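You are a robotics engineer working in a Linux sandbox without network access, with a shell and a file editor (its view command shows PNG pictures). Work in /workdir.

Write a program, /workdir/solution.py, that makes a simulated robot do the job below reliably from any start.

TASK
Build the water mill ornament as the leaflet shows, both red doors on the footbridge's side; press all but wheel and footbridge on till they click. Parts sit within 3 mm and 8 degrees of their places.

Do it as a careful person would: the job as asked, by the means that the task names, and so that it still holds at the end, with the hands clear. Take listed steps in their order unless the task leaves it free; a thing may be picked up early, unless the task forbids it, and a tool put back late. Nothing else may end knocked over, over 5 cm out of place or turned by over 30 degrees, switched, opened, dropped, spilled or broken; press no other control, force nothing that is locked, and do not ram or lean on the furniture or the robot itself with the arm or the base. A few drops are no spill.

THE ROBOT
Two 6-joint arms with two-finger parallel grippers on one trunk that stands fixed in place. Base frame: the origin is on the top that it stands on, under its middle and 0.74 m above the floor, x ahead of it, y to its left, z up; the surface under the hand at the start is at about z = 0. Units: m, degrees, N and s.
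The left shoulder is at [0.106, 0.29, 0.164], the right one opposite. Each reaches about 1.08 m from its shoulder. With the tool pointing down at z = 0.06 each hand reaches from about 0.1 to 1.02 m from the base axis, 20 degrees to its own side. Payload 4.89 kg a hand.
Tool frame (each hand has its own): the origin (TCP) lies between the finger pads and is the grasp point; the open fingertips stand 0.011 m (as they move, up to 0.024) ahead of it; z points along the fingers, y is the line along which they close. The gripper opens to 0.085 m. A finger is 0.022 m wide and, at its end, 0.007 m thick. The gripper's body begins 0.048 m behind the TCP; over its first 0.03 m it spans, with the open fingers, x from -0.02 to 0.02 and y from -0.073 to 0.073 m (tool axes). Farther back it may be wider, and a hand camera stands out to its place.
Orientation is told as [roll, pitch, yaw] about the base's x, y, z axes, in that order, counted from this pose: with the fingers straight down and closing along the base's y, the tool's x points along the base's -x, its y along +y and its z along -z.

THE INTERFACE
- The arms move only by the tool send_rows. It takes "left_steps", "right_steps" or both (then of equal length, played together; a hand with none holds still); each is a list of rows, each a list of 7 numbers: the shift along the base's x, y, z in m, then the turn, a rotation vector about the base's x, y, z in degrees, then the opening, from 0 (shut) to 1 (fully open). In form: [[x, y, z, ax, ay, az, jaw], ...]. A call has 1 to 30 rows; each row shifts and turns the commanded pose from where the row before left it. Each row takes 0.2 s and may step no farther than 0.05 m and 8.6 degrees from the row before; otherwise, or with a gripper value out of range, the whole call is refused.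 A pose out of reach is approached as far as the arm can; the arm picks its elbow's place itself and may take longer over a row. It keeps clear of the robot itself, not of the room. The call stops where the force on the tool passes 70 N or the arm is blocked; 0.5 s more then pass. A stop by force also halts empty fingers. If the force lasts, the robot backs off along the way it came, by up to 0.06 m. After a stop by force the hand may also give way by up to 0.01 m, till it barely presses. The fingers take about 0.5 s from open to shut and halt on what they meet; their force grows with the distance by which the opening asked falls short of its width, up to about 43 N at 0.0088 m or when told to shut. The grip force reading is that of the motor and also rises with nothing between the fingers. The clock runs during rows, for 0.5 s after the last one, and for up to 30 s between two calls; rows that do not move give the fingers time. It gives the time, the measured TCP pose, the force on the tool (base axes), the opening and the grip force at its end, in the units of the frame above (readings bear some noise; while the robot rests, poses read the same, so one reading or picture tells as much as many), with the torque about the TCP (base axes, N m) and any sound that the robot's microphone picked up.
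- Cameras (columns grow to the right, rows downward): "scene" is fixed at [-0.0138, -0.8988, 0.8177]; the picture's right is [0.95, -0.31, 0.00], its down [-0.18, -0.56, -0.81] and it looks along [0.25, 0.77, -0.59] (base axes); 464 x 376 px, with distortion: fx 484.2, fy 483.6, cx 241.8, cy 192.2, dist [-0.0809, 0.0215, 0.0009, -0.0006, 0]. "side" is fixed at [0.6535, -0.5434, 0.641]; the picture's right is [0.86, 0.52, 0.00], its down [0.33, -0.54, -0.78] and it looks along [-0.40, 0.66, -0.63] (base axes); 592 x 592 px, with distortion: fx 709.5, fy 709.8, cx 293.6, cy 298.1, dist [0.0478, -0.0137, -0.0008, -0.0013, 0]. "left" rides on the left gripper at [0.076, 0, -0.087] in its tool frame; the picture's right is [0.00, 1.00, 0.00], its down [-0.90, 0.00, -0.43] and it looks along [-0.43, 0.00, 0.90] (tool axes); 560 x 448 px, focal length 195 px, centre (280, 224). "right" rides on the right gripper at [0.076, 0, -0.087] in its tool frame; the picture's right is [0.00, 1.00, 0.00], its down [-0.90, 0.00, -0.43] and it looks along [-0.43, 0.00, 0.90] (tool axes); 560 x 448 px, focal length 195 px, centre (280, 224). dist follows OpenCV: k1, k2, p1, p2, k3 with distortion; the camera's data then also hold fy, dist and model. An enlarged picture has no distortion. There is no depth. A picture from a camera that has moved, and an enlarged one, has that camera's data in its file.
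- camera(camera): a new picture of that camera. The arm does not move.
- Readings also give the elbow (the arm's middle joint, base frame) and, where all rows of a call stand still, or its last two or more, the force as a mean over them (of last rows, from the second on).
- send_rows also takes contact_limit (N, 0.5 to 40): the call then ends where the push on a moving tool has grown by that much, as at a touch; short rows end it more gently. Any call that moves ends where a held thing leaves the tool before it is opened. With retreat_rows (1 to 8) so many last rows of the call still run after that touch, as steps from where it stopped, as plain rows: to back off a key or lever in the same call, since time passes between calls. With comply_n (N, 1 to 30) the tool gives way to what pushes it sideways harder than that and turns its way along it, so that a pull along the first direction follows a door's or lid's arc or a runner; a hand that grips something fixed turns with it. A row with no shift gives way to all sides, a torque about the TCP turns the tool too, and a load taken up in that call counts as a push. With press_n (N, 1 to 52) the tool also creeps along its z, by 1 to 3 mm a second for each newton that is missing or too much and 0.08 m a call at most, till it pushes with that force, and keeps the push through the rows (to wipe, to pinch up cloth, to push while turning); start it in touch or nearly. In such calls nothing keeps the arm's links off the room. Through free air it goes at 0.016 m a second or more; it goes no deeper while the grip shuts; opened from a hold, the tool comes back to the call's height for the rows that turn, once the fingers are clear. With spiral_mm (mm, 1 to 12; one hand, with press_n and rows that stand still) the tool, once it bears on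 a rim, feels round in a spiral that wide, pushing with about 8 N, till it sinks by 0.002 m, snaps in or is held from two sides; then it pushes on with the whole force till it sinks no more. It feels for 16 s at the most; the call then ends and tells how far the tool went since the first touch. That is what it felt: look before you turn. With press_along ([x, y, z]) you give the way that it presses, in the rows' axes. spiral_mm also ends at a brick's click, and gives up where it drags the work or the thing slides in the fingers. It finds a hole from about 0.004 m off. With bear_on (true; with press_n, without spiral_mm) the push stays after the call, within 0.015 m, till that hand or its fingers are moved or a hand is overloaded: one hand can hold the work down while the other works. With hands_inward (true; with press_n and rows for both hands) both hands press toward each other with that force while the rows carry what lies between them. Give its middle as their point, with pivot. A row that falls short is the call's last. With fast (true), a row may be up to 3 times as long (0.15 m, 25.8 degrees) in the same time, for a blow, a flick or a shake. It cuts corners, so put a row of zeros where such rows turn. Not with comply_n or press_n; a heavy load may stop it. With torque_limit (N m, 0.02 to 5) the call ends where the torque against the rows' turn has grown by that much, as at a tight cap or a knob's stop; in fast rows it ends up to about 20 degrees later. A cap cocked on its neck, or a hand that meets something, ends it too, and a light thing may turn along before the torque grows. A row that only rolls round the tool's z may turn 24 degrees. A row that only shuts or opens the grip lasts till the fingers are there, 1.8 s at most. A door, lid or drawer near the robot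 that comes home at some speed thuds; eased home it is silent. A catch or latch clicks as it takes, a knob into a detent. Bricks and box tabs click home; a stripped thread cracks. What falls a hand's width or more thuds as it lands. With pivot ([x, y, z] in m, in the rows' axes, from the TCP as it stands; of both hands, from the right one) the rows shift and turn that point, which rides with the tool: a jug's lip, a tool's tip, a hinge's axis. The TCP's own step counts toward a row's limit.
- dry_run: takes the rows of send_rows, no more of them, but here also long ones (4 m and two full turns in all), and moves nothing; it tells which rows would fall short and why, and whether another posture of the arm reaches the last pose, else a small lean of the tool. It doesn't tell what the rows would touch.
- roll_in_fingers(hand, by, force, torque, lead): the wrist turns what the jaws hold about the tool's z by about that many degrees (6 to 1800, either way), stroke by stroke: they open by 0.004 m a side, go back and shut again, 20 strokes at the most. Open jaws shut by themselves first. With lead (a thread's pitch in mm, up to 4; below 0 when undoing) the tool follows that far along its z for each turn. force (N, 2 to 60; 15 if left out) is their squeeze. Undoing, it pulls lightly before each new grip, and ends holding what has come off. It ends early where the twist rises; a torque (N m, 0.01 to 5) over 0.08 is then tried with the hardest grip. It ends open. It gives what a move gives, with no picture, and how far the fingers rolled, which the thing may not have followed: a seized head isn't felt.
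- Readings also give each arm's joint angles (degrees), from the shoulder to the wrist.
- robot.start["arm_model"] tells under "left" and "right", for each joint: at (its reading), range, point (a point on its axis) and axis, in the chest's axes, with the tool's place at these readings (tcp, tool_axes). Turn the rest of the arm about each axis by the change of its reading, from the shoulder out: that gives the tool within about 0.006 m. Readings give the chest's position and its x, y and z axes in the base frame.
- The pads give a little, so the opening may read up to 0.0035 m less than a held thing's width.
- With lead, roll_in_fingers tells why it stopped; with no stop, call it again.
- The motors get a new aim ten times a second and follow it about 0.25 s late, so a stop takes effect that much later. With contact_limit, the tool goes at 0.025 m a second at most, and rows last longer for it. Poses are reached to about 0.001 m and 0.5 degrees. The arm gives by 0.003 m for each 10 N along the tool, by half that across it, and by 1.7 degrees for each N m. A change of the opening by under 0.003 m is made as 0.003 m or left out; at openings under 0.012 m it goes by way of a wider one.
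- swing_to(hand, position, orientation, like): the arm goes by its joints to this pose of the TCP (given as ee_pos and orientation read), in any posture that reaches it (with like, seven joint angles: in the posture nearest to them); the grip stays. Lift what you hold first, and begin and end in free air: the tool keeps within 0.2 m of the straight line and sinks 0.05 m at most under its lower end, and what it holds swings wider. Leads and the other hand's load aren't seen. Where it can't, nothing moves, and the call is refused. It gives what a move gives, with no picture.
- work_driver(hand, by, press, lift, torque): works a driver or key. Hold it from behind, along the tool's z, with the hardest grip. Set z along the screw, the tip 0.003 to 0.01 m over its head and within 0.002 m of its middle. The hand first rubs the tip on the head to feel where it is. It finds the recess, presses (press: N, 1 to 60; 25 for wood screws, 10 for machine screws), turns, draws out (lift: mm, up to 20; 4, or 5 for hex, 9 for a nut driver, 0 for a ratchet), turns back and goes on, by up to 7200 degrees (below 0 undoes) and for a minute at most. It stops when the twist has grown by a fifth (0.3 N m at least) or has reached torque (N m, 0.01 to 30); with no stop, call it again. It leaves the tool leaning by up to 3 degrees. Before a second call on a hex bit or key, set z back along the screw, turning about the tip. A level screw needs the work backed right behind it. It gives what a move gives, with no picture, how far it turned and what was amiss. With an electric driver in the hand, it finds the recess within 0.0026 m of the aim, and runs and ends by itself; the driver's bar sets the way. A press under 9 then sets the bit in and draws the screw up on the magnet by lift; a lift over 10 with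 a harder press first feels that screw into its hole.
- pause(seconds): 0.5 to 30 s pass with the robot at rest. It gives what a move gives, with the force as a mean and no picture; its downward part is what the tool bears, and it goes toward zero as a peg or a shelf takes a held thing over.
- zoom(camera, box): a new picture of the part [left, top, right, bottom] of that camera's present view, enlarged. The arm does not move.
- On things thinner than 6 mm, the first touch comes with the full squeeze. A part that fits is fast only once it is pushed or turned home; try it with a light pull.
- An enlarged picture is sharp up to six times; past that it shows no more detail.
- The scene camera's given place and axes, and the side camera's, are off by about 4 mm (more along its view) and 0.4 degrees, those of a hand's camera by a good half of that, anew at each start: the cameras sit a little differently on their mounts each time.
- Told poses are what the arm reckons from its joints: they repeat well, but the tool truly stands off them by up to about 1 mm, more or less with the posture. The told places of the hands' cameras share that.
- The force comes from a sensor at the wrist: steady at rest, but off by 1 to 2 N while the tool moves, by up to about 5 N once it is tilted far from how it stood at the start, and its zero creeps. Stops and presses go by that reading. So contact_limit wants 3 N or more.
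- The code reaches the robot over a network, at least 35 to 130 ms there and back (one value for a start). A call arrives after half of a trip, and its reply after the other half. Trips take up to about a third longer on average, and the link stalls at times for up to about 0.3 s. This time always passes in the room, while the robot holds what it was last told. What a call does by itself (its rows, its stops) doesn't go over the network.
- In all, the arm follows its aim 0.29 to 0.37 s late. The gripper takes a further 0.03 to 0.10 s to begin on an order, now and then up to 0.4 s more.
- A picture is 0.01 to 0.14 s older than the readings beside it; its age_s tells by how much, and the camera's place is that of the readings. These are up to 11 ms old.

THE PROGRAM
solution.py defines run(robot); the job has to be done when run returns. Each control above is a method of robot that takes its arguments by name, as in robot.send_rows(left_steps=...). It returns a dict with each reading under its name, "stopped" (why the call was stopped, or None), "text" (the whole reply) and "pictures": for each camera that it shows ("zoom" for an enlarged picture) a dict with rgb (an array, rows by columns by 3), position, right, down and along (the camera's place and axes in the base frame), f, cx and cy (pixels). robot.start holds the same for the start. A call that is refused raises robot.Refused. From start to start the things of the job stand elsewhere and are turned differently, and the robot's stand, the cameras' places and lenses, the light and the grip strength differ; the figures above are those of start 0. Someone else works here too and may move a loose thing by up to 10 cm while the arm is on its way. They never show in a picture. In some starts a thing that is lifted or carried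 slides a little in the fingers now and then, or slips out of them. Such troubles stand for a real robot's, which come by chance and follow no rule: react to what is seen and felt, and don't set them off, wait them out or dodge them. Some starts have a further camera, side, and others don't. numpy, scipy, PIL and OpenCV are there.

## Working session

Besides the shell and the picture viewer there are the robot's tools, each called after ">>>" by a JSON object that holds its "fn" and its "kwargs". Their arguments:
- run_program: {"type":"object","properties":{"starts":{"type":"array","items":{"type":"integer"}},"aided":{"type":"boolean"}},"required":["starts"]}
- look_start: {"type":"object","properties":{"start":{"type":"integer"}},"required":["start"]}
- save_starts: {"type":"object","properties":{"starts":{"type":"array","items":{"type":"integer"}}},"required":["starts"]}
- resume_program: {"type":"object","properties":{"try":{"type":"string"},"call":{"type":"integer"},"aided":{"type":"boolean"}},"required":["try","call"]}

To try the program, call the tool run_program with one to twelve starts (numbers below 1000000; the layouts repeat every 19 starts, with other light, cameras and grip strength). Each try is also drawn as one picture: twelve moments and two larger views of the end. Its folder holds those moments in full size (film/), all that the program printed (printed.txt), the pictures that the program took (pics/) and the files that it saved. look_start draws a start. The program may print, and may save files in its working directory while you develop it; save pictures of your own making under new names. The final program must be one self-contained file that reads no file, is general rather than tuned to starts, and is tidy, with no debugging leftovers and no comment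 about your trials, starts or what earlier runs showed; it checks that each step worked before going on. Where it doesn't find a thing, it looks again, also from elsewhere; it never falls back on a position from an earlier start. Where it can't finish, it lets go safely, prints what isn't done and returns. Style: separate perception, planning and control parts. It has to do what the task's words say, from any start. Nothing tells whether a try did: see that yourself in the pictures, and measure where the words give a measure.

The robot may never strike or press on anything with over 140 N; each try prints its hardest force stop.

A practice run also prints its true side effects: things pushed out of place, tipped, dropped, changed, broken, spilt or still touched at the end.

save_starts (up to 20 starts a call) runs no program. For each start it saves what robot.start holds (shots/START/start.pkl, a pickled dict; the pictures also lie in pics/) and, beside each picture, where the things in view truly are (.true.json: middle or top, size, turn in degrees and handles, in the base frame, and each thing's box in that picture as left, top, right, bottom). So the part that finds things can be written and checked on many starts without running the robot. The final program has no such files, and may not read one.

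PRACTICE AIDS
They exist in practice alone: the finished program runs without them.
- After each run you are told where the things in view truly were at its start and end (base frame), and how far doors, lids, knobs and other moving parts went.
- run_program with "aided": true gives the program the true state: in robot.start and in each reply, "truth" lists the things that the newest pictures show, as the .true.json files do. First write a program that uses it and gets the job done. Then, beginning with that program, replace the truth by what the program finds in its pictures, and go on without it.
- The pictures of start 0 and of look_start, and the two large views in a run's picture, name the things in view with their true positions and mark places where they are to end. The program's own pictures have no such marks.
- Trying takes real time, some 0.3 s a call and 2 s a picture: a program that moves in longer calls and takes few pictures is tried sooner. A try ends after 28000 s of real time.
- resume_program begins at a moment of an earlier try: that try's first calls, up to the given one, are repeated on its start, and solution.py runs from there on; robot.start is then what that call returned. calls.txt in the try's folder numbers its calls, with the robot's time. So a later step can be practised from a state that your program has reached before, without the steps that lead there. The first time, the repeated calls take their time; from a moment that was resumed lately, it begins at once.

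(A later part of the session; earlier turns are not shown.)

```bash
cd /workdir; cat src/55_plan.py
```

```text
# ---------------------------------------------------------------------------
# Planning: grips, places to put things, viewpoints and paths
# ---------------------------------------------------------------------------

HANDS = ("right", "left")
PARKED = {"left": Pose((0.42, 0.31, 0.6), DOWN), "right": Pose((0.42, -0.31, 0.6), DOWN)}
LOOKOUT, STANDOFF, HOVER = 0.38, 0.07, 0.036
COMFORT, LIMB_RADIUS, HEADROOM = 4 * MM, 0.056, 0.015
LOAD_ROOM, CARRY_STEP = 0.02, 0.012
BARRED = 1e6
PATIENCE = 20000  # tool poses that one search may test

# `tool` is the tool's pose in the part's frame while the part is at `start`; `width` and `gap` are in mm.
Grip = collections.namedtuple("Grip", "cost start tool width gap")
Move = collections.namedtuple("Move", "cost hand part grip goal")
# The shut fingertips bear on the part at the pose `tool` and draw it along by `shift`.
Drag = collections.namedtuple("Drag", "hand part tool shift")


@functools.lru_cache(maxsize=None)
def parked_arm(hand):
    """Bodies that stand for an arm while it waits."""
    bends = solve_arm(hand, PARKED[hand])[1] / MM
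    cube = np.array(list(itertools.product((-55, 55), repeat=3)))
    links = [Solid(np.vstack([a + cube, b + cube])) for a, b in zip(bends, bends[1:])]
    return [(Shape(links, spacing=12.0), Pose()), (hand_shape(85), PARKED[hand])]


@functools.lru_cache(maxsize=None)
def pad_places(shape, pinch):
    """Every way to lay the pads on a pinch: tool axes, fingertips' middle, cost, and a label for near-equal ways."""
    ranges, closing = np.array([pinch.x, pinch.y, pinch.z], float), np.eye(3)[pinch.axis]
    half = np.diff(ranges)[:, 0] / 2 * (1 - closing)
    patch = np.unique(list(itertools.product(*np.linspace(-half, half, 15).T)), axis=0)
    patch = patch[shape.distances((patch + ranges[:, 0] + half) * MM) < MM]
    rows = []
    for number, spin in enumerate(turns(closing, 48)):
        along = spin @ np.roll(closing, 1)
        across = np.cross(closing, along)
        u, w = patch @ across, patch @ along
        sides = 2.0 * np.arange(-int(u.max() / 2) - 3, int(u.max() / 2) + 4)
        side, depth = (grid.reshape(-1, 1) for grid in np.meshgrid(sides, np.arange(w.min() + 2, w.max() + 12, 0.5)))
        touched = (np.abs(u - side) < 9.5) & (w < depth - 1.5) & (w > depth - 36)
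        share = touched / np.maximum(touched.sum(1, keepdims=True), 1)
        mean_u, mean_w = share @ u, share @ w
        span = np.sqrt(12 * np.maximum(share @ (u * u + w * w) - mean_u ** 2 - mean_w ** 2, 0))
        side, depth = side[:, 0], depth[:, 0]
        cost = 20 / (span + 0.1) + 0.05 * np.abs(mean_u - side) + 0.04 * np.hypot(mean_u, mean_w) + 0.015 * (depth - w.min())
        label = (number * 40 + np.rint(side / 6) + 20) * 40 + np.rint(depth / 4) + 20
        tips = (ranges.mean(1) + side[:, None] * across + depth[:, None] * along) * MM
        axes = np.broadcast_to(np.c_[across, closing, along], (len(tips), 3, 3))
        rows.append([column[span > 3.5] for column in (axes, tips, cost + pinch.cost, label)])
    return [np.concatenate(column) for column in zip(*rows)]


def levelled(part, pose):
    """Equal poses of a round part in which its pinches lie level; the pose itself for other parts."""
    if part.axle is None:
        return [pose]
    up = pose.R[2]
    if abs(up @ part.axle) > 0.85:
        return [pose @ Pose(R=spin) for spin in part.spins]
    x = unit(np.cross(part.axle, up))
    return [pose @ Pose(R=np.c_[x, np.cross(EZ, x), EZ] if part.axle is EZ else np.c_[x, EY, np.cross(x, EY)])]


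def grips_between(part, start, goal, seating):
    """Grips that keep the fingers off the floor and the hand steep enough at both poses, best first."""
    grips = []
    for pinch, pose in itertools.product(part.pinches, levelled(part, start)):
        axes, tips, cost, labels = pad_places(part.shape, pinch)
        width = float(np.diff((pinch.x, pinch.y, pinch.z)[pinch.axis])[0])
        for end, seated in ((pose, False), (goal, seating)):
            rise = end.R[2] @ axes
            lean = np.degrees(np.arccos(np.clip(-rise[:, 2], -1, 1)))
            height = (tips @ end.R[2] - (part.shape.corners @ end.R[2]).min()) / MM
            height -= np.abs(rise[:, :2]) @ [11, width / 2 + 12]
            cost = cost + (lean / (14 if seated else 35)) ** 2 + BARRED * ((lean > 61) | (height < 1.1))
            cost = cost + (0.25 * np.maximum(5 - height, 0) if seated else 0.15 * np.maximum(2.5 - height, 0))
        order = np.flatnonzero(cost < 16)
        order = order[np.argsort(cost[order])]
        for k in order[np.unique(labels[order], return_index=True)[1]]:
            tool = Pose(tips[k], axes[k]).backed(fingertip(width * MM))
            grips += [Grip(cost[k] + extra, pose, tool @ Pose(R=flip), width, gap)
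                      for flip in turns(EZ, 2) for gap, extra in ((5, 0.0), (2.5, 0.7))]
    return sorted(grips, key=first)[:1500]


def has_slack(hand, tool):
    """Whether the arm is short enough of its limits to come and go there."""
    arms = [solve_arm(hand, pose) for pose in (tool, Pose((*tool.p[:2], max(tool.p[2], 0.24)), tool.R))]
    return all(arm is not None and 22 < arm[0][2] < 156 and abs(arm[0][5]) < 170 for arm in arms)


def level_way(start, goal):
    """Level poses on the board, evenly spaced from the start's place and heading to the goal's."""
    yaw = heading(start.R[:, 0])
    sweep = (heading(goal.R[:, 0]) - yaw + 180) % 360 - 180
    return [Pose((*(start.p + share * (goal.p - start.p))[:2], BOARD_TOP), turn(EZ, yaw + share * sweep))
            for share in np.linspace(0, 1, 7)]


def skimming(path, start, goal, clear):
    """A path let down as far as it stays clear, so that a load that slips has not far to fall."""
    heights = []
    for tool in path:
        while clear(tool.shifted(-0.01 * EZ)):
            tool = tool.shifted(-0.01 * EZ)
        heights.append(tool.p[2])
    heights[0], heights[-1] = max(heights[0], start.p[2]), max(heights[-1], goal.p[2])
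    steps_away = np.abs(np.subtract.outer(*[np.arange(len(path))] * 2))
    heights = (heights - CARRY_STEP * np.maximum(steps_away - 1, 0)).max(1)
    return [Pose((*tool.p[:2], min(height, tool.p[2])), tool.R) for tool, height in zip(path, heights)]


class Planner:
    """Chooses among the ways to do a thing in the scene as it is known."""

    def __init__(self, scene):
        self.scene = scene
        self.hand = HANDS[0]
        self.mishaps = []
        self.patience = PATIENCE

    def reaches(self, hand, tool, bodies, berth=0.045):
        """Whether the arm can take this pose with its links clear of everything and its hand clear of the other arm."""
        arm = solve_arm(hand, tool)
        if arm is None or arm[1][5:, 2].min() < LIMB_RADIUS + 0.02 or is_cramped(tool, arm[1]):
            return False
        idle, limbs = parked_arm(HANDS[hand == HANDS[0]]), chain(arm[1][4:])
        return (all(shape.distance(pose.inverse()(limbs), LIMB_RADIUS) >= LIMB_RADIUS for shape, pose in bodies + idle)
                and separation(hand_shape(85), tool, idle, berth) >= berth)

    def strain(self, hand, tool, shut, wide, bodies):
        """The cost of working at a tool pose, with the fingers between two openings (mm)."""
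        self.patience -= 1
        shut, wide = hand_shape(round(shut)), hand_shape(round(wide))
        tests = ((wide, tool), (shut, tool), (wide, tool.backed(STANDOFF / 2)), (wide, tool.backed(STANDOFF)))
        if not has_slack(hand, tool) or any(clearance(*test, bodies, 1 * MM) < 0.8 * MM for test in tests):
            return BARRED
        if not all(has_slack(hand, pose) and self.reaches(hand, pose, bodies) for pose in (tool, tool.backed(STANDOFF))):
            return BARRED
        room = clearance(wide, tool.shifted(COMFORT * EZ), bodies, COMFORT)
        repeats = sum(hand == other and np.all(np.less(tool.gap(pose), (0.02, 20))) for other, pose in self.mishaps)
        return 0.9 * (COMFORT - room) / MM + 2.5 * repeats

    def grip_strain(self, hand, grip, pose, bodies):
        return self.strain(hand, pose @ grip.tool, grip.width, grip.width + 2 * grip.gap, bodies)

    def has_room(self, part, grip, tool):
        """Whether the hand, with the part sitting in it as it now does, fits at this pose."""
        hand = hand_shape(round(grip.width + 2 * grip.gap))
        return solve_arm(self.hand, tool) is not None and clearance(hand, tool, self.scene.bodies(part), MM) > -0.5 * MM

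    def best_move(self, part, grips, goals, bodies, picks, onward=lambda goal: True):
        """The cheapest way to take a part with one of the grips to one of the goals; `picks` keeps what is tested."""
        best = Move(BARRED, None, part, None, None)
        for grip, hand in itertools.product(grips, sorted(HANDS, key=lambda hand: hand != self.hand)):
            if grip.cost > best.cost - 0.6 or self.patience < 0:
                break
            cost = grip.cost + (0 if hand == self.hand else 4)
            if cost < best.cost and (hand, id(grip)) not in picks:
                own = clearance(hand_shape(round(grip.width + 2)), grip.start @ grip.tool, [(part.shape, grip.start)], MM)
                picks[hand, id(grip)] = self.grip_strain(hand, grip, grip.start, bodies) if own > 0.6 * MM else BARRED
            cost += picks.get((hand, id(grip)), BARRED)
            for swivel, goal in sorted(((grip.start.gap(goal)[1] / 400, goal) for goal in goals if cost < best.cost), key=first):
                if cost + swivel < best.cost:
                    total = cost + swivel + self.grip_strain(hand, grip, goal, bodies)
                    if total < best.cost and onward(goal):
                        best = Move(total, hand, part, grip, goal)
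        return best if best.hand else None

    def free_spots(self, part, start, bodies, count=4):
        """Points on the board with room round them, best first."""
        grid = np.array(list(itertools.product(np.arange(-0.26, 0.261, 0.02), np.arange(-0.1, 0.101, 0.02), [0.015])))
        points = self.scene.board(grid)
        room = np.min([shape.distances(pose.inverse()(points)) for shape, pose in bodies if shape is not BOARD], 0)
        away = np.linalg.norm(points - start.p, axis=1) + 2 * np.abs(grid[:, 0])
        cost = np.where(room > part.shape.radius + 0.008, away - 12 * np.minimum(room, part.shape.radius + 0.05), BARRED)
        spots = []
        while len(spots) < count and cost.min() < BARRED:
            spots.append(points[cost.argmin()])
            cost[np.linalg.norm(points - spots[-1], axis=1) < 0.06] = BARRED
        return spots

    def put_aside(self, part, start, bodies, rests, onward=lambda goal: True, keep_off=()):
        """A move that leaves the part at a free spot, in the first of these attitudes that works."""
        for rest in rests:
            attitude = levelled(part, Pose(R=rest))[0]
            options, picks = grips_between(part, start, attitude, False), {}
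            for spot in self.free_spots(part, start, bodies + list(keep_off)) if options else ():
                goals = [self.scene.set_down(part, spin @ attitude.R, spot) for spin in turns(EZ, 12)]
                move = self.best_move(part, options, goals, bodies, picks, functools.cache(onward))
                if move:
                    return move
        return None

    def route(self, part, start, bodies, stops, limit=9):
        """The first move of a way to the part's seat that sets it down so many times in between."""
        if stops == 0:
            seats = [self.scene.seat(part) @ Pose(R=same) for same in part.same]
            grips = [grip for grip in grips_between(part, start, seats[0], True) if grip.cost < limit]
            return self.best_move(part, grips, seats, bodies, {})
        return self.put_aside(part, start, bodies, part.rests[:1] if stops == 1 and part is not WHEEL else part.rests,
                              lambda goal: self.route(part, goal, bodies, stops - 1))

    def afresh(self, search, *arguments, **options):
        self.patience = PATIENCE
        return search(*arguments, **options)

    def next_move(self, part):
        """The next move towards seating a part; it may be one that first makes room."""
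        start, seat, bodies = self.scene.poses[part], self.scene.seat(part), self.scene.bodies(part)
        loose = [other for other in self.scene.loose_parts() if other is not part]
        covered = separation(part.shape, seat, [(other.shape, self.scene.poses[other]) for other in loose], 3 * MM) < 3 * MM
        if covered or not self.afresh(self.route, part, seat, bodies, 0, 16):
            return self.make_room(part, seat, loose)
        for stops, limit in ((0, 9), (1, 9), (2, 9), (0, 16)) if self.can_take(part, start, bodies) else ():
            move = self.afresh(self.route, part, start, bodies, stops, limit)
            if move:
                return move
        drags = self.drags(part)
        if self.can_take(part, start, self.scene.bodies(part, *loose)) and not self.can_take(part, start, bodies):
            drags = []
        return next(iter(drags), None) or self.make_room(part, start, loose)

    def can_take(self, part, pose, bodies):
        return self.afresh(self.best_move, part, grips_between(part, pose, pose, False), [pose], bodies, {}) is not None

    def make_room(self, part, pose, loose):
        """A move that takes the nearest of the loose parts away from a part's pose."""
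        nearness = lambda other: other.shape.distances(self.scene.poses[other].inverse()(pose(part.shape.skin))).min()
        for other in sorted(loose, key=nearness)[:3]:
            if nearness(other) < 0.06:
                move = self.clear_away(other, [(other.shape, self.scene.poses[other]), (part.shape, pose)])
                move = move or next(self.drags(other), None)
                if move:
                    return move
        raise Setback(f"no way to take the {part.name}")

    def drags(self, part):
        """Ways to draw a part along the floor to where it can be gripped, the shortest first."""
        pose, bodies = self.scene.poses[part], self.scene.bodies(part)
        corners, surface = pose(part.shape.corners), pose(part.shape.swatches.points)
        middle, floor = pose(np.mean(part.pinches[0][1:4], 1) * MM if part.leafy else part.shape.middle), corners[:, 2].min()
        others = np.vstack([at(shape.skin) for shape, at in bodies])
        others = others[(others[:, 2] > floor + 3 * MM) & (others[:, 2] < corners[:, 2].max())]
        rim = ConvexHull(corners[:, :2]).equations
        gap = lambda shift: ((others - shift)[:, :2] @ rim[:, :2].T + rim[:, 2]).max(1).min(initial=0.03)
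        tools = []
        for pitch, yaw in itertools.product((0, 20, -20), range(0, 360, 30)):
            under = (np.abs((surface - middle) @ turn(EZ, yaw))[:, :2] < (11 * MM, 7 * MM)).all(1)
            tips = (*middle[:2], surface[under, 2].max(initial=middle[2]))
            tools.append(Pose(tips, tool_turn(yaw, pitch)).backed(fingertip(0.0)))
        for length in (0.015, 0.03, 0.06, 0.12, 0.2):
            shifts = [length * spin @ self.scene.board.R[:, 0] for spin in turns(EZ, 16)]
            for shift in sorted(shifts, key=lambda shift: -gap(shift) - 0.1 * self.scene.board_margin(middle + shift))[:6]:
                way = np.linspace(0, 1, 2 + round(length / 0.01))[:, None] * shift
                if min(map(gap, way)) > min(gap(0 * shift), 0) - MM and self.can_take(part, pose.shifted(shift), bodies):
                    for hand, tool in itertools.product(sorted(HANDS, key=lambda hand: hand != self.hand), tools):
                        if all(self.strain(hand, tool.shifted(step), 0, 0, bodies) < 5 for step in way):
                            yield Drag(hand, part, tool, shift)

    def clear_away(self, part, keep_off):
        return self.afresh(self.put_aside, part, self.scene.poses[part], self.scene.bodies(part), part.rests, keep_off=keep_off)

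    def way_down(self, load):
        """Where the part in the hand can be left."""
        part, grip = load.part, load.grip._replace(tool=load.held.inverse())
        rests = sorted([grip.start.R] + part.rests, key=lambda rest: angle_between(rest[2], grip.start.R[2]))
        bodies = self.scene.bodies(part)
        for rest, spot in itertools.product(rests, self.free_spots(part, grip.start, bodies)):
            goals = [self.scene.set_down(part, spin @ rest, spot) for spin in turns(EZ, 12)]
            cost, goal = min(((self.grip_strain(self.hand, grip, goal, bodies), goal) for goal in goals), key=first)
            if cost < BARRED:
                return goal
        raise Setback(f"nowhere to put the {part.name} down")

    def pressing_pose(self, part):
        """The hand, and its pose with the fingertips on the seated part."""
        push, pose, options = part.push, self.scene.poses[part], []
        for hand, yaw, pitch in itertools.product(HANDS, push.headings, (0, 7, -7, 14, -14, 21, -21)):
            tool = Pose(pose(np.multiply(push.point, MM)), tool_turn(heading(pose.R[:, 0]) + yaw, pitch))
            tool = tool.backed(fingertip(push.opening * MM))
            cost = (pitch / 10) ** 2 + (0 if hand == self.hand else 4) + abs(lean_and_yaw(tool.R)[1]) / 200
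            options.append((cost, hand, tool))
        best = (BARRED, None, None)
        for cost, hand, tool in sorted(options, key=first):
            if cost < best[0]:
                cost += self.strain(hand, tool, push.opening, push.opening, self.scene.bodies(part))
                best = min(best, (cost, hand, tool), key=first)
        if best[1] is None:
            raise Setback(f"no way to press the {part.name}")
        return best[1:]

    def base_is_borne(self, pose, margin):
        """Whether the board lies under every point at which the base is pressed."""
        points = [(0, 0, 0)] + [part.seat for part in STEPS if part.push and part not in self.scene.clicked]
        return self.scene.board_margin(pose(np.multiply(points, MM))).min() > margin

    def base_move(self):
        """A low slide that brings the base onto the board, or a move that clears its way."""
        start, fixed = self.scene.poses[BASE], self.scene.bodies(BASE, *STEPS)
        loose = self.scene.loose_parts()
        things = [(part.shape, self.scene.poses[part]) for part in loose] + [body for body in fixed if body[0] is not BOARD]
        points = [pose(shape.skin[::3]) for shape, pose in things]
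        points = [np.vstack([own[own[:, 2] < 0.08], [9, 9, 0]]) * [1, 1, 0] for own in points]
        firsts, points = np.cumsum([0] + [len(own) for own in points[:-1]]), np.vstack(points)
        rim = ConvexHull(BASE.shape.corners[:, :2]).equations
        gaps = lambda pose: np.minimum.reduceat((pose.inverse()(points)[:, :2] @ rim[:, :2].T + rim[:, 2]).max(1), firsts)
        tight, options = np.minimum(gaps(level_way(start, start)[0]) - 1 * MM, 6 * MM), []
        for x, y, yaw in itertools.product(np.arange(-0.15, 0.181, 0.01), np.arange(-0.12, 0.121, 0.02), range(-90, 91, 10)):
            goal = Pose(start.p + (x, y, 0), turn(EZ, heading(start.R[:, 0]) + yaw))
            if self.base_is_borne(goal, 0.018):
                way = level_way(start, goal)[1:]
                room = np.array([gaps(pose) for pose in way])
                blocked = (room.min(0) < tight) | (room[-1] < 10 * MM)
                if not blocked[len(loose):].any():
                    crowding = np.clip(0.03 - room[-1], 0, 0.02).sum()
                    options.append((np.hypot(x, y) + abs(yaw) / 1200 + 0.08 * blocked.sum() + crowding, way, blocked))
        for _, way, blocked in sorted(options, key=first)[:40]:
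            if blocked.any():
                move = self.clear_away(loose[blocked.argmax()], [(BASE.shape, pose) for pose in way])
            else:
                grips = grips_between(BASE, start, way[-1], True)
                move = self.afresh(self.best_move, BASE, grips, way[-1:], self.scene.bodies(BASE), {})
            if move:
                return move
        raise Setback("no way to bring the base onto the board")

    def viewpoint(self, mount, tool, part, bearing):
        """A tool pose from which the camera sees the part from above and about that bearing."""
        pose, bodies = self.scene.poses[part], self.scene.bodies(part)
        middle, options = pose(part.shape.middle), []
        for off, out, up in itertools.product((0, 20, -20, 40, -40, 70, -70), (0.13, 0.08), (0.25, 0.3)):
            eye = middle + turn(EZ, bearing + off) @ EX * out + up * EZ
            hidden = 1 - in_sight(pose(part.shape.swatches.points[::20]) + MM * EZ, eye, bodies).mean()
            for R in (tool_turn(yaw) for yaw in range(0, 360, 30)):
                view = Pose(eye - R @ mount.p, R)
                x, y, z = (view @ mount).inverse()(middle)
                if abs(x / z) < 0.9 and -0.8 < y / z < 0.05:
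                    cost = abs(off) / 25 - 25 * (out - up) + 8 * hidden + tool.gap(view)[1] / 150
                    options.append((cost, view))
        return next((view for _, view in sorted(options, key=first) if self.is_free(view)), None)

    def round_views(self, mount, point):
        """Upright tool poses, a quarter turn apart, that have the camera nearly over the point."""
        tools = []
        for yaw in (0, 90, 180, -90):
            options = [Pose(point + height * EZ + R @ (0.05 * EX - mount.p * [1, 1, 0]), R) for height in np.arange(0.13, 0.3, 0.03)
                       for R in (tool_turn(yaw), tool_turn(yaw + 20), tool_turn(yaw - 20))]
            tools += itertools.islice(filter(self.is_free, options), 1)
        return tools

    def is_free(self, tool):
        """Whether the working hand has ample room at this pose."""
        bodies = self.scene.bodies()
        return (has_slack(self.hand, tool) and self.reaches(self.hand, tool, bodies)
                and clearance(hand_shape(85), tool, bodies, HEADROOM) >= HEADROOM
                and not any(hand == self.hand and tool.gap(pose)[0] < 0.03 for hand, pose in self.mishaps))

    def crossing(self, start, goal, opening_mm, load):
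        """Poses from above the start to above the goal that clear everything."""
        bodies = self.scene.bodies(load and load.part)
        riders = [(hand_shape(opening_mm), Pose(), 0.008)] + ([(load.part.shape, load.held, LOAD_ROOM)] if load else [])
        ceiling = self.scene.tallest(load and load.part) + HEADROOM + (0.02 if load else 0.0)
        lowest = lambda tool: min((tool @ at)(shape.corners)[:, 2].min() for shape, at, _ in riders)
        clear = lambda tool: (all(clearance(shape, tool @ at, bodies, room) >= room for shape, at, room in riders)
                              and self.reaches(self.hand, tool, bodies, 0.025))
        centre = self.scene.board.p
        for height in np.arange(0.1, 0.42, 0.02):
            ends = [Pose((*end.p[:2], max(height, end.p[2])), end.R) for end in (start, goal)]
            detours = [[]] + [[Pose((*centre[:2], height + 0.03), tool_turn(lean_and_yaw(end.R)[1])) for end in ends]]
            for via in detours if min(map(lowest, ends)) > ceiling else ():
                path = path_through(self.hand, [ends[0]] + via + [ends[1]], *((CARRY_STEP, 5) if load else ()))
                if path and min(map(lowest, path)) > ceiling and all(map(clear, path[1:-1])):
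                    return skimming(path, start, goal, clear) if load and self.scene.knows_all_but(load.part) else path
        raise Setback("no clear path")
```

```bash
cd /workdir; cat src/70_control.py src/75_eyes.py
```

```text
# ---------------------------------------------------------------------------
# Control: the arms
# ---------------------------------------------------------------------------

FULL_OPENING = 85.3
STILL = np.zeros(6)

# The part in the hand; `held` is its pose in the tool's frame.
Load = collections.namedtuple("Load", "part grip held")


class Rig:
    """The robot, its latest readings, and how many clicks it has heard."""

    def __init__(self, robot):
        self.robot, self.readings, self.clicks = robot, dict(robot.start), 0

    def call(self, control, **arguments):
        try:
            reply = getattr(self.robot, control)(**arguments)
        except self.robot.Refused as refusal:
            raise Setback(f"{control} was refused: {refusal}") from refusal
        self.readings.update(reply)
        self.clicks += any(line.startswith("heard") and "snap" in line for line in reply["text"].splitlines())
        return reply


class Arm:
    """One arm with its gripper and its camera."""

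    def __init__(self, rig, hand):
        self.rig, self.hand, self.jaw = rig, hand, 1.0
        self.lens = rig.robot.start["pictures"][hand]
        self.mount = Pose(self.pose.inverse()(self.lens["position"]), CAMERA_AXES)
        self.tint, self.calibrated = None, False

    @property
    def pose(self):
        turned = Rotation.from_euler("xyz", self.rig.readings[f"{self.hand}_orientation"], degrees=True)
        return Pose(self.rig.readings[f"{self.hand}_ee_pos"], turned.as_matrix() @ DOWN)

    @property
    def opening_mm(self):
        return round(self.rig.readings[f"{self.hand}_opening"] / MM)

    def play(self, steps, **options):
        """Plays steps (shift and turn). Returns why they were cut short, if they were."""
        rows = [[float(x) for x in (*step, self.jaw)] for step in steps]
        for start in range(0, len(rows), 30):
            stopped = self.rig.call("send_rows", **{f"{self.hand}_steps": rows[start:start + 30]}, **options)["stopped"]
            if stopped:
                return stopped
        return None

    def follow(self, goals, step, turn_step, **options):
        path = path_through(self.hand, [self.pose, *goals], step, turn_step)
        if path is None:
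            raise Setback("a pose is out of reach")
        steps = [np.r_[b.p - a.p, Rotation.from_matrix(b.R @ a.R.T).as_rotvec(degrees=True)] for a, b in zip(path, path[1:])]
        return self.play(steps + [STILL], **options)

    def move(self, *goals, step=0.04):
        """Goes through free air."""
        stopped = self.follow(goals, step, 7.5)
        distance, angle = self.pose.gap(goals[-1])
        if stopped or distance > 5 * MM or angle > 3:
            raise Setback(f"the {self.hand} hand did not get there: {stopped or 'it fell short'}")

    def feel_to(self, goal, step=0.004, limit=4.0):
        """Goes slowly until it is there or has been stopped twice in one place. Returns whether it was stopped."""
        for _ in range(8):
            before = self.pose
            stopped = self.follow([goal], step, 2.0, contact_limit=limit)
            if self.pose.gap(before)[0] < 0.8 * MM or (not stopped and self.pose.gap(goal)[0] < 1.5 * MM):
                break
            step = min(step, 0.002)
        return bool(stopped)

    def trim(self, goal):
        """Takes out what the arm stands off a pose sideways."""
        for _ in range(3):
            if np.linalg.norm((goal.p - self.pose.p)[:2]) > 0.3 * MM:
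                self.move(goal)

    def set_opening(self, opening_mm):
        self.jaw = min(opening_mm / FULL_OPENING, 1.0)
        self.play([STILL] * 3)

    def press(self, forces, enough, **options):
        """Bears straight down on what the hand touches, with one force after another until it is enough."""
        bear = functools.partial(self.play, [STILL] * 4, press_along=[0, 0, -1])
        if not enough():
            for force in forces:
                bear(press_n=force, **(options or {"comply_n": 3}))
                if enough():
                    break
            bear(press_n=2, comply_n=2)

    def whole_picture(self):
        return self.rig.call("camera", camera=self.hand)["pictures"][self.hand]

    def picture_of(self, points, margin, tiles=1):
        """A picture enlarged to just take in the points, put together from tiles by tiles pieces."""
        size, local = np.array(self.lens["rgb"].shape[1::-1], float), (self.pose @ self.mount).inverse()(points)
        scale = self.lens["f"] / np.maximum(local[:, 2:], 0.02)
        low = np.clip(((local[:, :2] - margin) * scale).min(0) + size / 2, 0, size)
        high = np.clip(((local[:, :2] + margin) * scale).max(0) + size / 2, 0, size)
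        span = size * np.clip(((high - low) / size).max(), 1 / 6, 1)
        corner = np.clip((low + high - span) / 2, 0, size - span)
        boxes = [[(np.tile(corner, 2) + np.tile(span / tiles, 2) * (i, j, i + 1, j + 1)).tolist() for i in range(tiles)]
                 for j in range(tiles)]
        pieces = [[self.rig.call("zoom", camera=self.hand, box=box)["pictures"]["zoom"] for box in row] for row in boxes]
        return {**pieces[0][0], "rgb": np.vstack([np.hstack([piece["rgb"] for piece in row]) for row in pieces])}


class Mover:
    """Takes the working hand from place to place, with its load, while the other waits."""

    def __init__(self, robot, planner):
        self.rig, self.planner, self.load = Rig(robot), planner, None
        self.arms = {hand: Arm(self.rig, hand) for hand in HANDS}

    @property
    def arm(self):
        return self.arms[self.planner.hand]

    def park(self, hand):
        """Takes a hand back from the window sill by feel, and then up."""
        arm = self.arms[hand]
        if arm.pose.p[2] < PARKED[hand].p[2] - 0.01:
            for _ in range(3):
                if not arm.feel_to(Pose((PARKED[hand].p[0], *arm.pose.p[1:]), arm.pose.R), limit=8):
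                    break
                arm.feel_to(arm.pose.shifted((0.003, 0, 0.015)), limit=8)
        arm.move(Pose((*arm.pose.p[:2], max(arm.pose.p[2], LOOKOUT)), arm.pose.R), PARKED[hand])

    def change_hands(self, hand):
        self.travel(PARKED[self.planner.hand])
        self.planner.hand = hand

    def travel(self, goal):
        """Goes up, across, and by feel down to the goal."""
        path = self.planner.crossing(self.arm.pose, goal, self.arm.opening_mm, self.load)
        try:
            self.arm.move(path[0], *path, step=0.02 if self.load else 0.04)
        except Setback:
            self.note_mishap(goal)
            raise
        if path[-1].p[2] > goal.p[2] + MM:
            self.reach(goal)

    def reach(self, goal):
        """Goes by feel to a pose that should be free."""
        self.arm.feel_to(goal, limit=8)
        if self.arm.pose.gap(goal)[0] > 3 * MM:
            self.note_mishap(goal)
            raise Setback("something is in the way")

    def note_mishap(self, tool):
        self.planner.mishaps.append((self.planner.hand, tool))
# ---------------------------------------------------------------------------
# Control: looking
# ---------------------------------------------------------------------------


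class Eyes:
    """Brings the working hand's camera where it can see, and keeps the scene up to date."""

    def __init__(self, mover):
        self.mover, self.planner, self.scene = mover, mover.planner, mover.planner.scene
        self.lookouts = itertools.cycle([(0.34, 0.0), (0.3, 0.1), (0.3, -0.1), (0.42, 0.0)])
        self.failures = collections.Counter()

    def view_of(self, picture):
        arm, load = self.mover.arm, self.mover.load
        screens = [(gripper_shape(arm.opening_mm), arm.pose)] + ([(load.part.shape, arm.pose @ load.held)] if load else [])
        return View(picture, arm.pose, arm.mount, arm.tint, screens)

    def look_at(self, part, pose, margin=0.015):
        picture = self.mover.arm.picture_of(pose(part.shape.corners), margin)
        return self.view_of(picture).among(self.scene.parts(part))

    def first_look(self):
        """Finds what stays put: the board, the leaflet and the clutter beside them."""
        for hand in HANDS[::-1]:
            self.mover.park(hand)
        self.mover.arm.move(Pose((*next(self.lookouts), LOOKOUT), DOWN))
        view = self.take_tint()
        board = find_board(view)
        leaflet = find_leaflet(view, board)
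        if leaflet is None:
            raise Setback("the leaflet is not in sight")
        self.scene.board, self.scene.leaflet, self.scene.clutter = board, leaflet, find_clutter(view, board)

    def take_tint(self):
        view = self.view_of(self.mover.arm.whole_picture())
        view.tint = self.mover.arm.tint = find_tint(view)
        return view

    def overview(self, aside=0.0):
        centre = self.scene.board.p + aside * EY
        self.mover.travel(Pose(centre + (0.01, 0, LOOKOUT), DOWN))
        if self.mover.arm.tint is None:
            self.take_tint()
        area = centre + list(itertools.product((-0.26, 0.2), (-0.34, 0.34), [0]))
        return self.view_of(self.mover.arm.picture_of(area, 0.0, tiles=2))

    def survey(self):
        """Checks on every part, and looks for the missing ones from further places."""
        load, views = self.mover.load, []
        sought = [part for part in [BASE, WHEEL_REST] + STEPS if not (load and part is load.part)]
        for aside in (0.0, 0.17, -0.17):
            views.append(self.overview(aside))
            revise(self.scene, views[-1], sought[:1])
            if BASE in self.scene.poses and not self.mover.arm.calibrated and not load:
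                self.calibrate()
                views[-1].camera = views[-1].tool @ self.mover.arm.mount
            if not aside:
                refit_fixtures(self.scene, views[-1])
            revise(self.scene, views[-1], sought[1:])
            if self.scene.knows_all_but(load and load.part):
                return
        doubted = [part for part in sought if part not in self.scene.poses and self.scene.misses.pop(part, None)]
        for view in views:
            revise(self.scene, view, doubted)

    def calibrate(self):
        """Finds the camera's true place on the hand from views of the base all round."""
        arm, pose, views = self.mover.arm, self.scene.poses[BASE], []
        for tool in self.planner.round_views(arm.mount, pose.p):
            self.mover.travel(tool)
            views.append(self.view_of(arm.picture_of(pose(BASE.shape.corners), 0.01)))
        if len(views) < 3:
            raise Setback("no room to look at the base from all round")
        arm.mount, pose, arm.calibrated = mount_from_base(self.scene, views, arm.mount)
        self.scene.place(BASE, pose, exact=True)

    def use(self, hand):
        """Makes that hand the working one."""
        if hand != self.planner.hand:
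            self.mover.change_hands(hand)
            if not self.mover.arm.calibrated:
                self.survey()

    def inspect(self, part):
        """Finds exactly how a part lies, from two close views or as many as it takes."""
        known, views = self.scene.poses[part], []
        axis = known.R[:, 0] if abs(known.R[2, 0]) < 0.7 else known.R[:, 2]
        for bearing in np.add((40, 220, 130, 310), heading(axis) + 65 * self.failures[part]):
            tool = self.planner.viewpoint(self.mover.arm.mount, self.mover.arm.pose, part, bearing)
            if tool:
                self.mover.travel(tool)
                views.append(self.look_at(part, known, 0.015 if known.R[2, 2] > 0.99 or part.axle is EZ else 0.025))
            if tool and len(views) > 1:
                pose, sure = identify(part, views, self.scene)
                if pose is None:
                    break
                if sure:
                    self.scene.misses[part].clear()
                    return self.scene.place(part, pose, exact=True)
        self.failures[part] += 1
        self.scene.misses[part].append(known(part.shape.middle))
        self.scene.forget(part)
        raise Setback(f"the {part.name} is not as it seemed")

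    def pinpoint(self, part, pose):
        """The part's pose as the hand sees it from where it is now."""
        found = pinpoint(part, pose, self.look_at(part, pose))
        if found is None:
            self.scene.forget(part)
            raise Setback(f"the {part.name} is no longer where it was")
        return found

    def check_surroundings(self):
        """Makes sure that nothing in sight has left its place, perhaps for one in the hand's way."""
        view = self.view_of(self.mover.arm.whole_picture())
        for part, pose in self.scene.poses.items():
            if part not in self.scene.built and has_gone(part, pose, view):
                self.scene.forget(part)
                raise Setback(f"the {part.name} has been moved")

    def check_load(self):
        """Makes sure that the part is still in the hand, and notes how it sits there."""
        arm, load = self.mover.arm, self.mover.load
        view = self.look_at(load.part, arm.pose @ load.held)
        view.screens = view.screens[:1]
        self.mover.load = load._replace(held=place_in_hand(*load, view))
```

```bash
cd /workdir; cat src/80_hands.py src/85_job.py src/50_kin.py
```

```text
# ---------------------------------------------------------------------------
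# Control: handling
# ---------------------------------------------------------------------------

ENTERED = 2.8 * MM
PRESS_TO_ENTER, PRESS_IN_HAND, PRESS_FROM_ABOVE = (5, 6, 6, 7), (10, 16, 22), (15, 25, 35, 45, 52)


class Hands:
    """Takes parts up, sets them down, puts them on their pegs and presses them home."""

    def __init__(self, eyes):
        self.eyes, self.mover, self.planner, self.scene = eyes, eyes.mover, eyes.planner, eyes.scene

    @property
    def arm(self):
        return self.mover.arm

    def carry_out(self, move):
        if isinstance(move, Drag):
            return self.drag(move.part, move.tool, move.shift)
        self.grasp(move.part, move.grip)
        if move.part is BASE:
            self.slide_base(move.goal)
        elif move.goal.gap(self.scene.seat(move.part))[0] < MM:
            self.insert(self.scene.poses[BASE].inverse() @ move.goal)
        else:
            self.set_down(move.goal)

    def grasp(self, part, grip):
        self.arm.set_opening(grip.width + 2 * grip.gap)
        self.mover.travel((grip.start @ grip.tool).backed(STANDOFF))
        self.eyes.check_surroundings()
        pose = self.eyes.pinpoint(part, grip.start)
        tool = pose @ grip.tool
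        self.arm.move(tool.backed(STANDOFF))
        if self.arm.feel_to(tool.backed(0.012)) or self.arm.feel_to(tool, step=0.002):
            self.arm.move(self.arm.pose.backed(0.7 * MM))
        if self.arm.pose.gap(tool)[0] < 3.5 * MM:
            self.arm.set_opening(0)
            self.mover.load = Load(part, grip, as_gripped(grip, self.arm.pose.inverse() @ pose))
        self.scene.forget(part)
        if not self.holds():
            self.mover.note_mishap(tool)
            self.let_go(grip)
            raise Setback(f"the {part.name} was not caught")

    def holds(self):
        load = self.mover.load
        return load is not None and -5 <= self.arm.opening_mm - load.grip.width <= 2

    def let_go(self, grip):
        self.mover.load = None
        self.arm.set_opening(grip.width + 2 * grip.gap)
        self.withdraw()

    def withdraw(self):
        self.mover.reach(self.arm.pose.backed(STANDOFF))

    def hover(self, goal):
        """Brings the load over a pose and checks how it sits in the hand."""
        self.arm.move(self.arm.pose.shifted(0.02 * EZ), step=0.005)
        self.mover.travel((goal @ self.mover.load.held.inverse()).shifted(HOVER * EZ))
        if not self.holds():
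            raise Setback(f"the {self.mover.load.part.name} slipped from the fingers")
        self.eyes.check_surroundings()
        self.eyes.check_load()

    def lower(self, goal, above):
        """Lowers the load by feel, from that far right above a pose. Returns the tool's pose for it."""
        part, grip, held = self.mover.load
        tool = goal @ held.inverse()
        if not self.planner.has_room(part, grip, tool):
            raise Setback(f"the {part.name} sits badly in the fingers")
        self.arm.move(tool.shifted(HOVER * EZ))
        if not self.arm.feel_to(tool.shifted(above * EZ)):
            self.arm.trim(tool.shifted(above * EZ))
            self.arm.feel_to(tool.shifted(-3 * MM * EZ), step=0.001, limit=3.5)
        return tool

    def set_down(self, goal):
        part, grip, _ = self.mover.load
        self.hover(goal)
        tool = self.lower(goal, 4 * MM)
        if self.arm.pose.p[2] > tool.p[2] + 7 * MM:
            self.mover.note_mishap(tool)
            raise Setback(f"something lies where the {part.name} was to go")
        self.scene.place(part, goal)
        self.let_go(grip)

    def insert(self, seat):
        """Puts the load on its seat (given in the base's frame) and presses as hard as the grip allows."""
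        part, grip, _ = self.mover.load
        clicks = self.mover.rig.clicks
        clicked = lambda: part.push and self.mover.rig.clicks > clicks
        for searching in (False, True, True):
            self.hover(self.scene.poses[BASE] @ seat)
            base = self.eyes.pinpoint(BASE, self.scene.lying_flat(self.scene.poses[BASE]))
            self.scene.place(BASE, base, exact=True)
            tool = self.lower(base @ seat, (part.lead + 2.5) * MM)
            height = lambda: self.arm.pose.p[2] - tool.p[2]
            entered = lambda: height() < ENTERED or clicked()
            if height() < (part.lead + 4) * MM:
                self.arm.press(PRESS_TO_ENTER, entered)
                if searching:
                    self.arm.press([8], entered, spiral_mm=2.5)
                if part.push:
                    self.arm.press(PRESS_IN_HAND, lambda: clicked() or height() < -2 * MM)
            if entered():
                break
        else:
            self.mover.note_mishap(tool)
            raise Setback(f"the {part.name} does not go onto its seat")
        if clicked():
            self.scene.clicked.add(part)
        self.scene.place(part, self.scene.poses[BASE] @ seat)
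        self.let_go(grip)

    def touch(self, part, tool, opening_mm):
        """Feels down with the fingertips to about that pose on a part. Returns whether they have met it."""
        pose = self.scene.poses[part]
        self.arm.set_opening(opening_mm)
        self.mover.travel(tool.backed(STANDOFF))
        tool = tool.shifted(self.eyes.pinpoint(part, pose).p - pose.p)
        self.arm.move(tool.backed(STANDOFF))
        self.mover.reach(tool.backed(6 * MM))
        return self.arm.feel_to(tool.shifted(-4 * MM * EZ), step=0.001)

    def drag(self, part, tool, shift):
        if self.touch(part, tool, 0):
            self.arm.move(self.arm.pose.shifted(-1.2 * MM * EZ))
        self.scene.forget(part)
        self.arm.feel_to(self.arm.pose.shifted(shift), step=0.003, limit=8)
        self.withdraw()
        self.eyes.survey()

    def press_home(self, part):
        """Presses a seated part with the fingertips until it clicks."""
        self.eyes.use(self.planner.pressing_pose(part)[0])
        tool, clicks = self.planner.pressing_pose(part)[1], self.mover.rig.clicks
        if self.touch(part, tool, part.push.opening):
            met = self.arm.pose
            self.arm.press(PRESS_FROM_ABOVE, lambda: self.mover.rig.clicks > clicks or self.arm.pose.gap(met)[0] > 7 * MM)
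        if self.mover.rig.clicks > clicks:
            self.scene.clicked.add(part)
        self.withdraw()
        if part not in self.scene.clicked:
            self.mover.note_mishap(tool)
            raise Setback(f"the {part.name} did not click")

    def slide_base(self, goal):
        """Takes the base, barely lifted, to the goal or as far as it goes freely."""
        _, grip, held = self.mover.load
        way = [pose @ held.inverse() for pose in level_way(self.arm.pose @ held, goal)]
        try:
            self.arm.move(way[0].shifted(4 * MM * EZ), step=0.001)
            for tool in way[1:]:
                if self.arm.feel_to(tool.shifted(4 * MM * EZ), limit=12):
                    break
        finally:
            self.arm.feel_to(self.arm.pose.shifted(-6 * MM * EZ), step=0.001, limit=12)
            self.let_go(grip)

    def empty(self):
        """Frees the hand after a setback."""
        if self.holds() and not self.scene.knows_all_but(self.mover.load.part):
            self.eyes.survey()
        if self.holds():
            self.eyes.check_load()
            self.set_down(self.planner.way_down(self.mover.load))
        self.mover.load = None

    def give_up(self):
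        """Lowers whatever is still held until it rests, and lets go of it."""
        if self.holds():
            self.arm.feel_to(Pose((*self.arm.pose.p[:2], 0.0), self.arm.pose.R))
            self.let_go(self.mover.load.grip)
# ---------------------------------------------------------------------------
# The job
# ---------------------------------------------------------------------------

MOVES_PER_STEP, SETBACKS_PER_STEP = 8, 10


class Builder:
    """Works through the leaflet's steps in their order."""

    def __init__(self, robot):
        self.scene = Scene()
        self.planner = Planner(self.scene)
        self.mover = Mover(robot, self.planner)
        self.eyes = Eyes(self.mover)
        self.hands = Hands(self.eyes)

    @property
    def left_to_do(self):
        return [part for part in STEPS if part not in self.scene.built]

    def build(self):
        setbacks = collections.Counter()
        while max(setbacks.values(), default=0) < SETBACKS_PER_STEP:
            try:
                if self.take_step():
                    return
            except Setback as setback:
                print(f"Setback: {setback}.")
                setbacks[len(self.scene.built)] += 1
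                self.scene.exact.clear()

    def take_step(self):
        """Looks round and does the next thing. Returns whether the ornament is finished."""
        if self.scene.board is None:
            self.eyes.first_look()
        self.hands.empty()
        self.eyes.survey()
        if BASE not in self.scene.exact:
            self.eyes.inspect(BASE)
        if not self.left_to_do:
            return self.check_loose_parts()
        if self.planner.base_is_borne(self.scene.poses[BASE], 5 * MM):
            self.scene.place(BASE, self.scene.lying_flat(self.scene.poses[BASE]), exact=True)
            self.build_in(self.left_to_do[0])
        else:
            self.make_move(self.planner.base_move)
        return False

    def make_move(self, plan):
        """Plans until the part to be moved is known exactly and the right hand is at work, then moves it."""
        for _ in range(MOVES_PER_STEP):
            move = plan()
            if move.part not in self.scene.exact:
                self.eyes.inspect(move.part)
            elif move.hand != self.planner.hand:
                self.eyes.use(move.hand)
            else:
                return self.hands.carry_out(move)
        raise Setback("the plan does not settle")

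    def build_in(self, part):
        for _ in range(MOVES_PER_STEP):
            if part not in self.scene.clicked:
                self.eyes.inspect(part)
                if not self.scene.is_seated(part):
                    self.make_move(lambda: self.planner.next_move(part))
                    continue
                if part.push:
                    self.hands.press_home(part)
            self.scene.built.append(part)
            print(f"The {part.name} is on.")
            return
        raise Setback(f"the {part.name} is still not in its place")

    def check_loose_parts(self):
        """The parts that do not click could have been jogged since they were put on."""
        for part in [part for part in STEPS if not part.push]:
            self.scene.built.remove(part)
            self.build_in(part)
        return True

    def finish(self):
        try:
            self.hands.give_up()
            if self.scene.board is not None:
                self.mover.travel(PARKED[self.planner.hand])
        except Setback as setback:
            print(f"Could not clear the hand: {setback}.")
        names = ", ".join(part.name for part in self.left_to_do)
        print(f"Not done: {names}." if names else "The water mill is built.")


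def run(robot):
    builder = Builder(robot)
    try:
        builder.build()
    finally:
        builder.finish()
# ---------------------------------------------------------------------------
# Planning: the arm's kinematics
# ---------------------------------------------------------------------------

DOWN = np.diag([-1.0, 1.0, -1.0])
CAMERA_AXES = turn(EY, -25.5) @ turn(EZ, 90)
ARM_FOOT = np.array([0.06, -0.42, 0.164])
UPPER_ARM, FOREARM, SIDEWAYS, WRIST, HAND = 0.425, 0.392, 0.134, 0.100, 0.242


def tool_turn(yaw, pitch=0.0):
    """The tool's axes; a positive pitch leans its back away from its camera."""
    return turn(EZ, yaw) @ turn(EY, pitch) @ DOWN


def solve_arm(hand, tool):
    """Joint angles (elbow up) and the arm's bends from the table to the wrist, or None out of reach."""
    mirror = np.array([1.0, -1.0 if hand == "left" else 1.0, 1.0])
    along, across = tool.R[:, 2] * mirror, tool.R[:, 0] * mirror
    wrist = tool.p * mirror - HAND * along - ARM_FOOT
    radius = np.hypot(wrist[0], wrist[1])
    if radius < SIDEWAYS + 0.03:
        return None
    pan = np.arctan2(wrist[1], wrist[0]) - np.arcsin(SIDEWAYS / radius)
    out, side = np.array([np.cos(pan), np.sin(pan), 0]), np.array([-np.sin(pan), np.cos(pan), 0])
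    dip = np.arctan2(-along @ out, -along[2])
    link = np.cos(dip) * out - np.sin(dip) * EZ
    knuckle = wrist - WRIST * link
    bend = ((knuckle @ out) ** 2 + knuckle[2] ** 2 - UPPER_ARM ** 2 - FOREARM ** 2) / (2 * UPPER_ARM * FOREARM)
    if not -0.95 < bend < 0.99:
        return None
    elbow = np.arccos(bend)
    lift = np.arctan2(knuckle @ out, knuckle[2]) - np.arctan2(FOREARM * np.sin(elbow), UPPER_ARM + FOREARM * bend)
    roll = np.arctan2(-link @ (tool.R[:, 1] * -mirror * mirror[1]), -link @ across)
    angles = np.degrees([pan, lift, elbow, lift + elbow - dip, np.arccos(along @ side), roll])
    joint = UPPER_ARM * (np.sin(lift) * out + np.cos(lift) * EZ)
    bends = [-ARM_FOOT * EZ, 0 * side, 0.138 * side, joint + 0.138 * side, joint, knuckle - 0.127 * side, knuckle, wrist]
    return angles, (bends + ARM_FOOT) * mirror


def is_cramped(tool, bends):
    """Whether the hand or the wrist would meet their own arm, or the elbow the trunk."""
    fingers, wrist = tool(hand_shape(85).skin[::8]), chain([*bends[5:], tool.backed(0.2).p])
    upper_arm, forearm = chain(bends[:4]), chain(bends[4:6])
    return (cdist(fingers, upper_arm).min() < 0.1 or cdist(wrist, upper_arm).min() < 0.17
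            or cdist(fingers, forearm).min() < 0.066 or TRUNK.distances(chain(bends[2:5])).min() < 0.07)


def lean_and_yaw(R):
    lean = swing(-EZ, R[:, 2])
    return Rotation.from_matrix(lean).as_rotvec(), heading((lean.T @ R @ DOWN)[:, 0])


def straight_path(hand, start, goal, step, turn_step):
    """Poses from start to goal, turning the way round that the wrist's roll allows; None if there is none."""
    (lean0, yaw0), (lean1, yaw1) = lean_and_yaw(start.R), lean_and_yaw(goal.R)
    short = (yaw1 - yaw0 + 180) % 360 - 180
    for sweep in sorted((short, short - 360, short + 360), key=abs):
        degrees = abs(sweep) + np.degrees(np.linalg.norm(lean1 - lean0))
        count = int(np.ceil(max(1, np.linalg.norm(goal.p - start.p) / step, degrees / turn_step)))
        path = [Pose(start.p + (goal.p - start.p) * t,
                     Rotation.from_rotvec(lean0 + (lean1 - lean0) * t).as_matrix() @ tool_turn(yaw0 + sweep * t))
                for t in np.linspace(0, 1, count + 1)]
        arms = [solve_arm(hand, pose) for pose in path]
        if None not in arms:
            rolls = np.array([angles[5] for angles, _ in arms])
            if np.abs(np.diff(rolls)).max() < 90 and np.abs(rolls).max() < 174.5:
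                return path
    return None


def path_through(hand, poses, step=0.04, turn_step=7.5):
    legs = [straight_path(hand, a, b, step, turn_step) for a, b in zip(poses, poses[1:])]
    return None if None in legs else poses[:1] + [pose for leg in legs for pose in leg[1:]]
```

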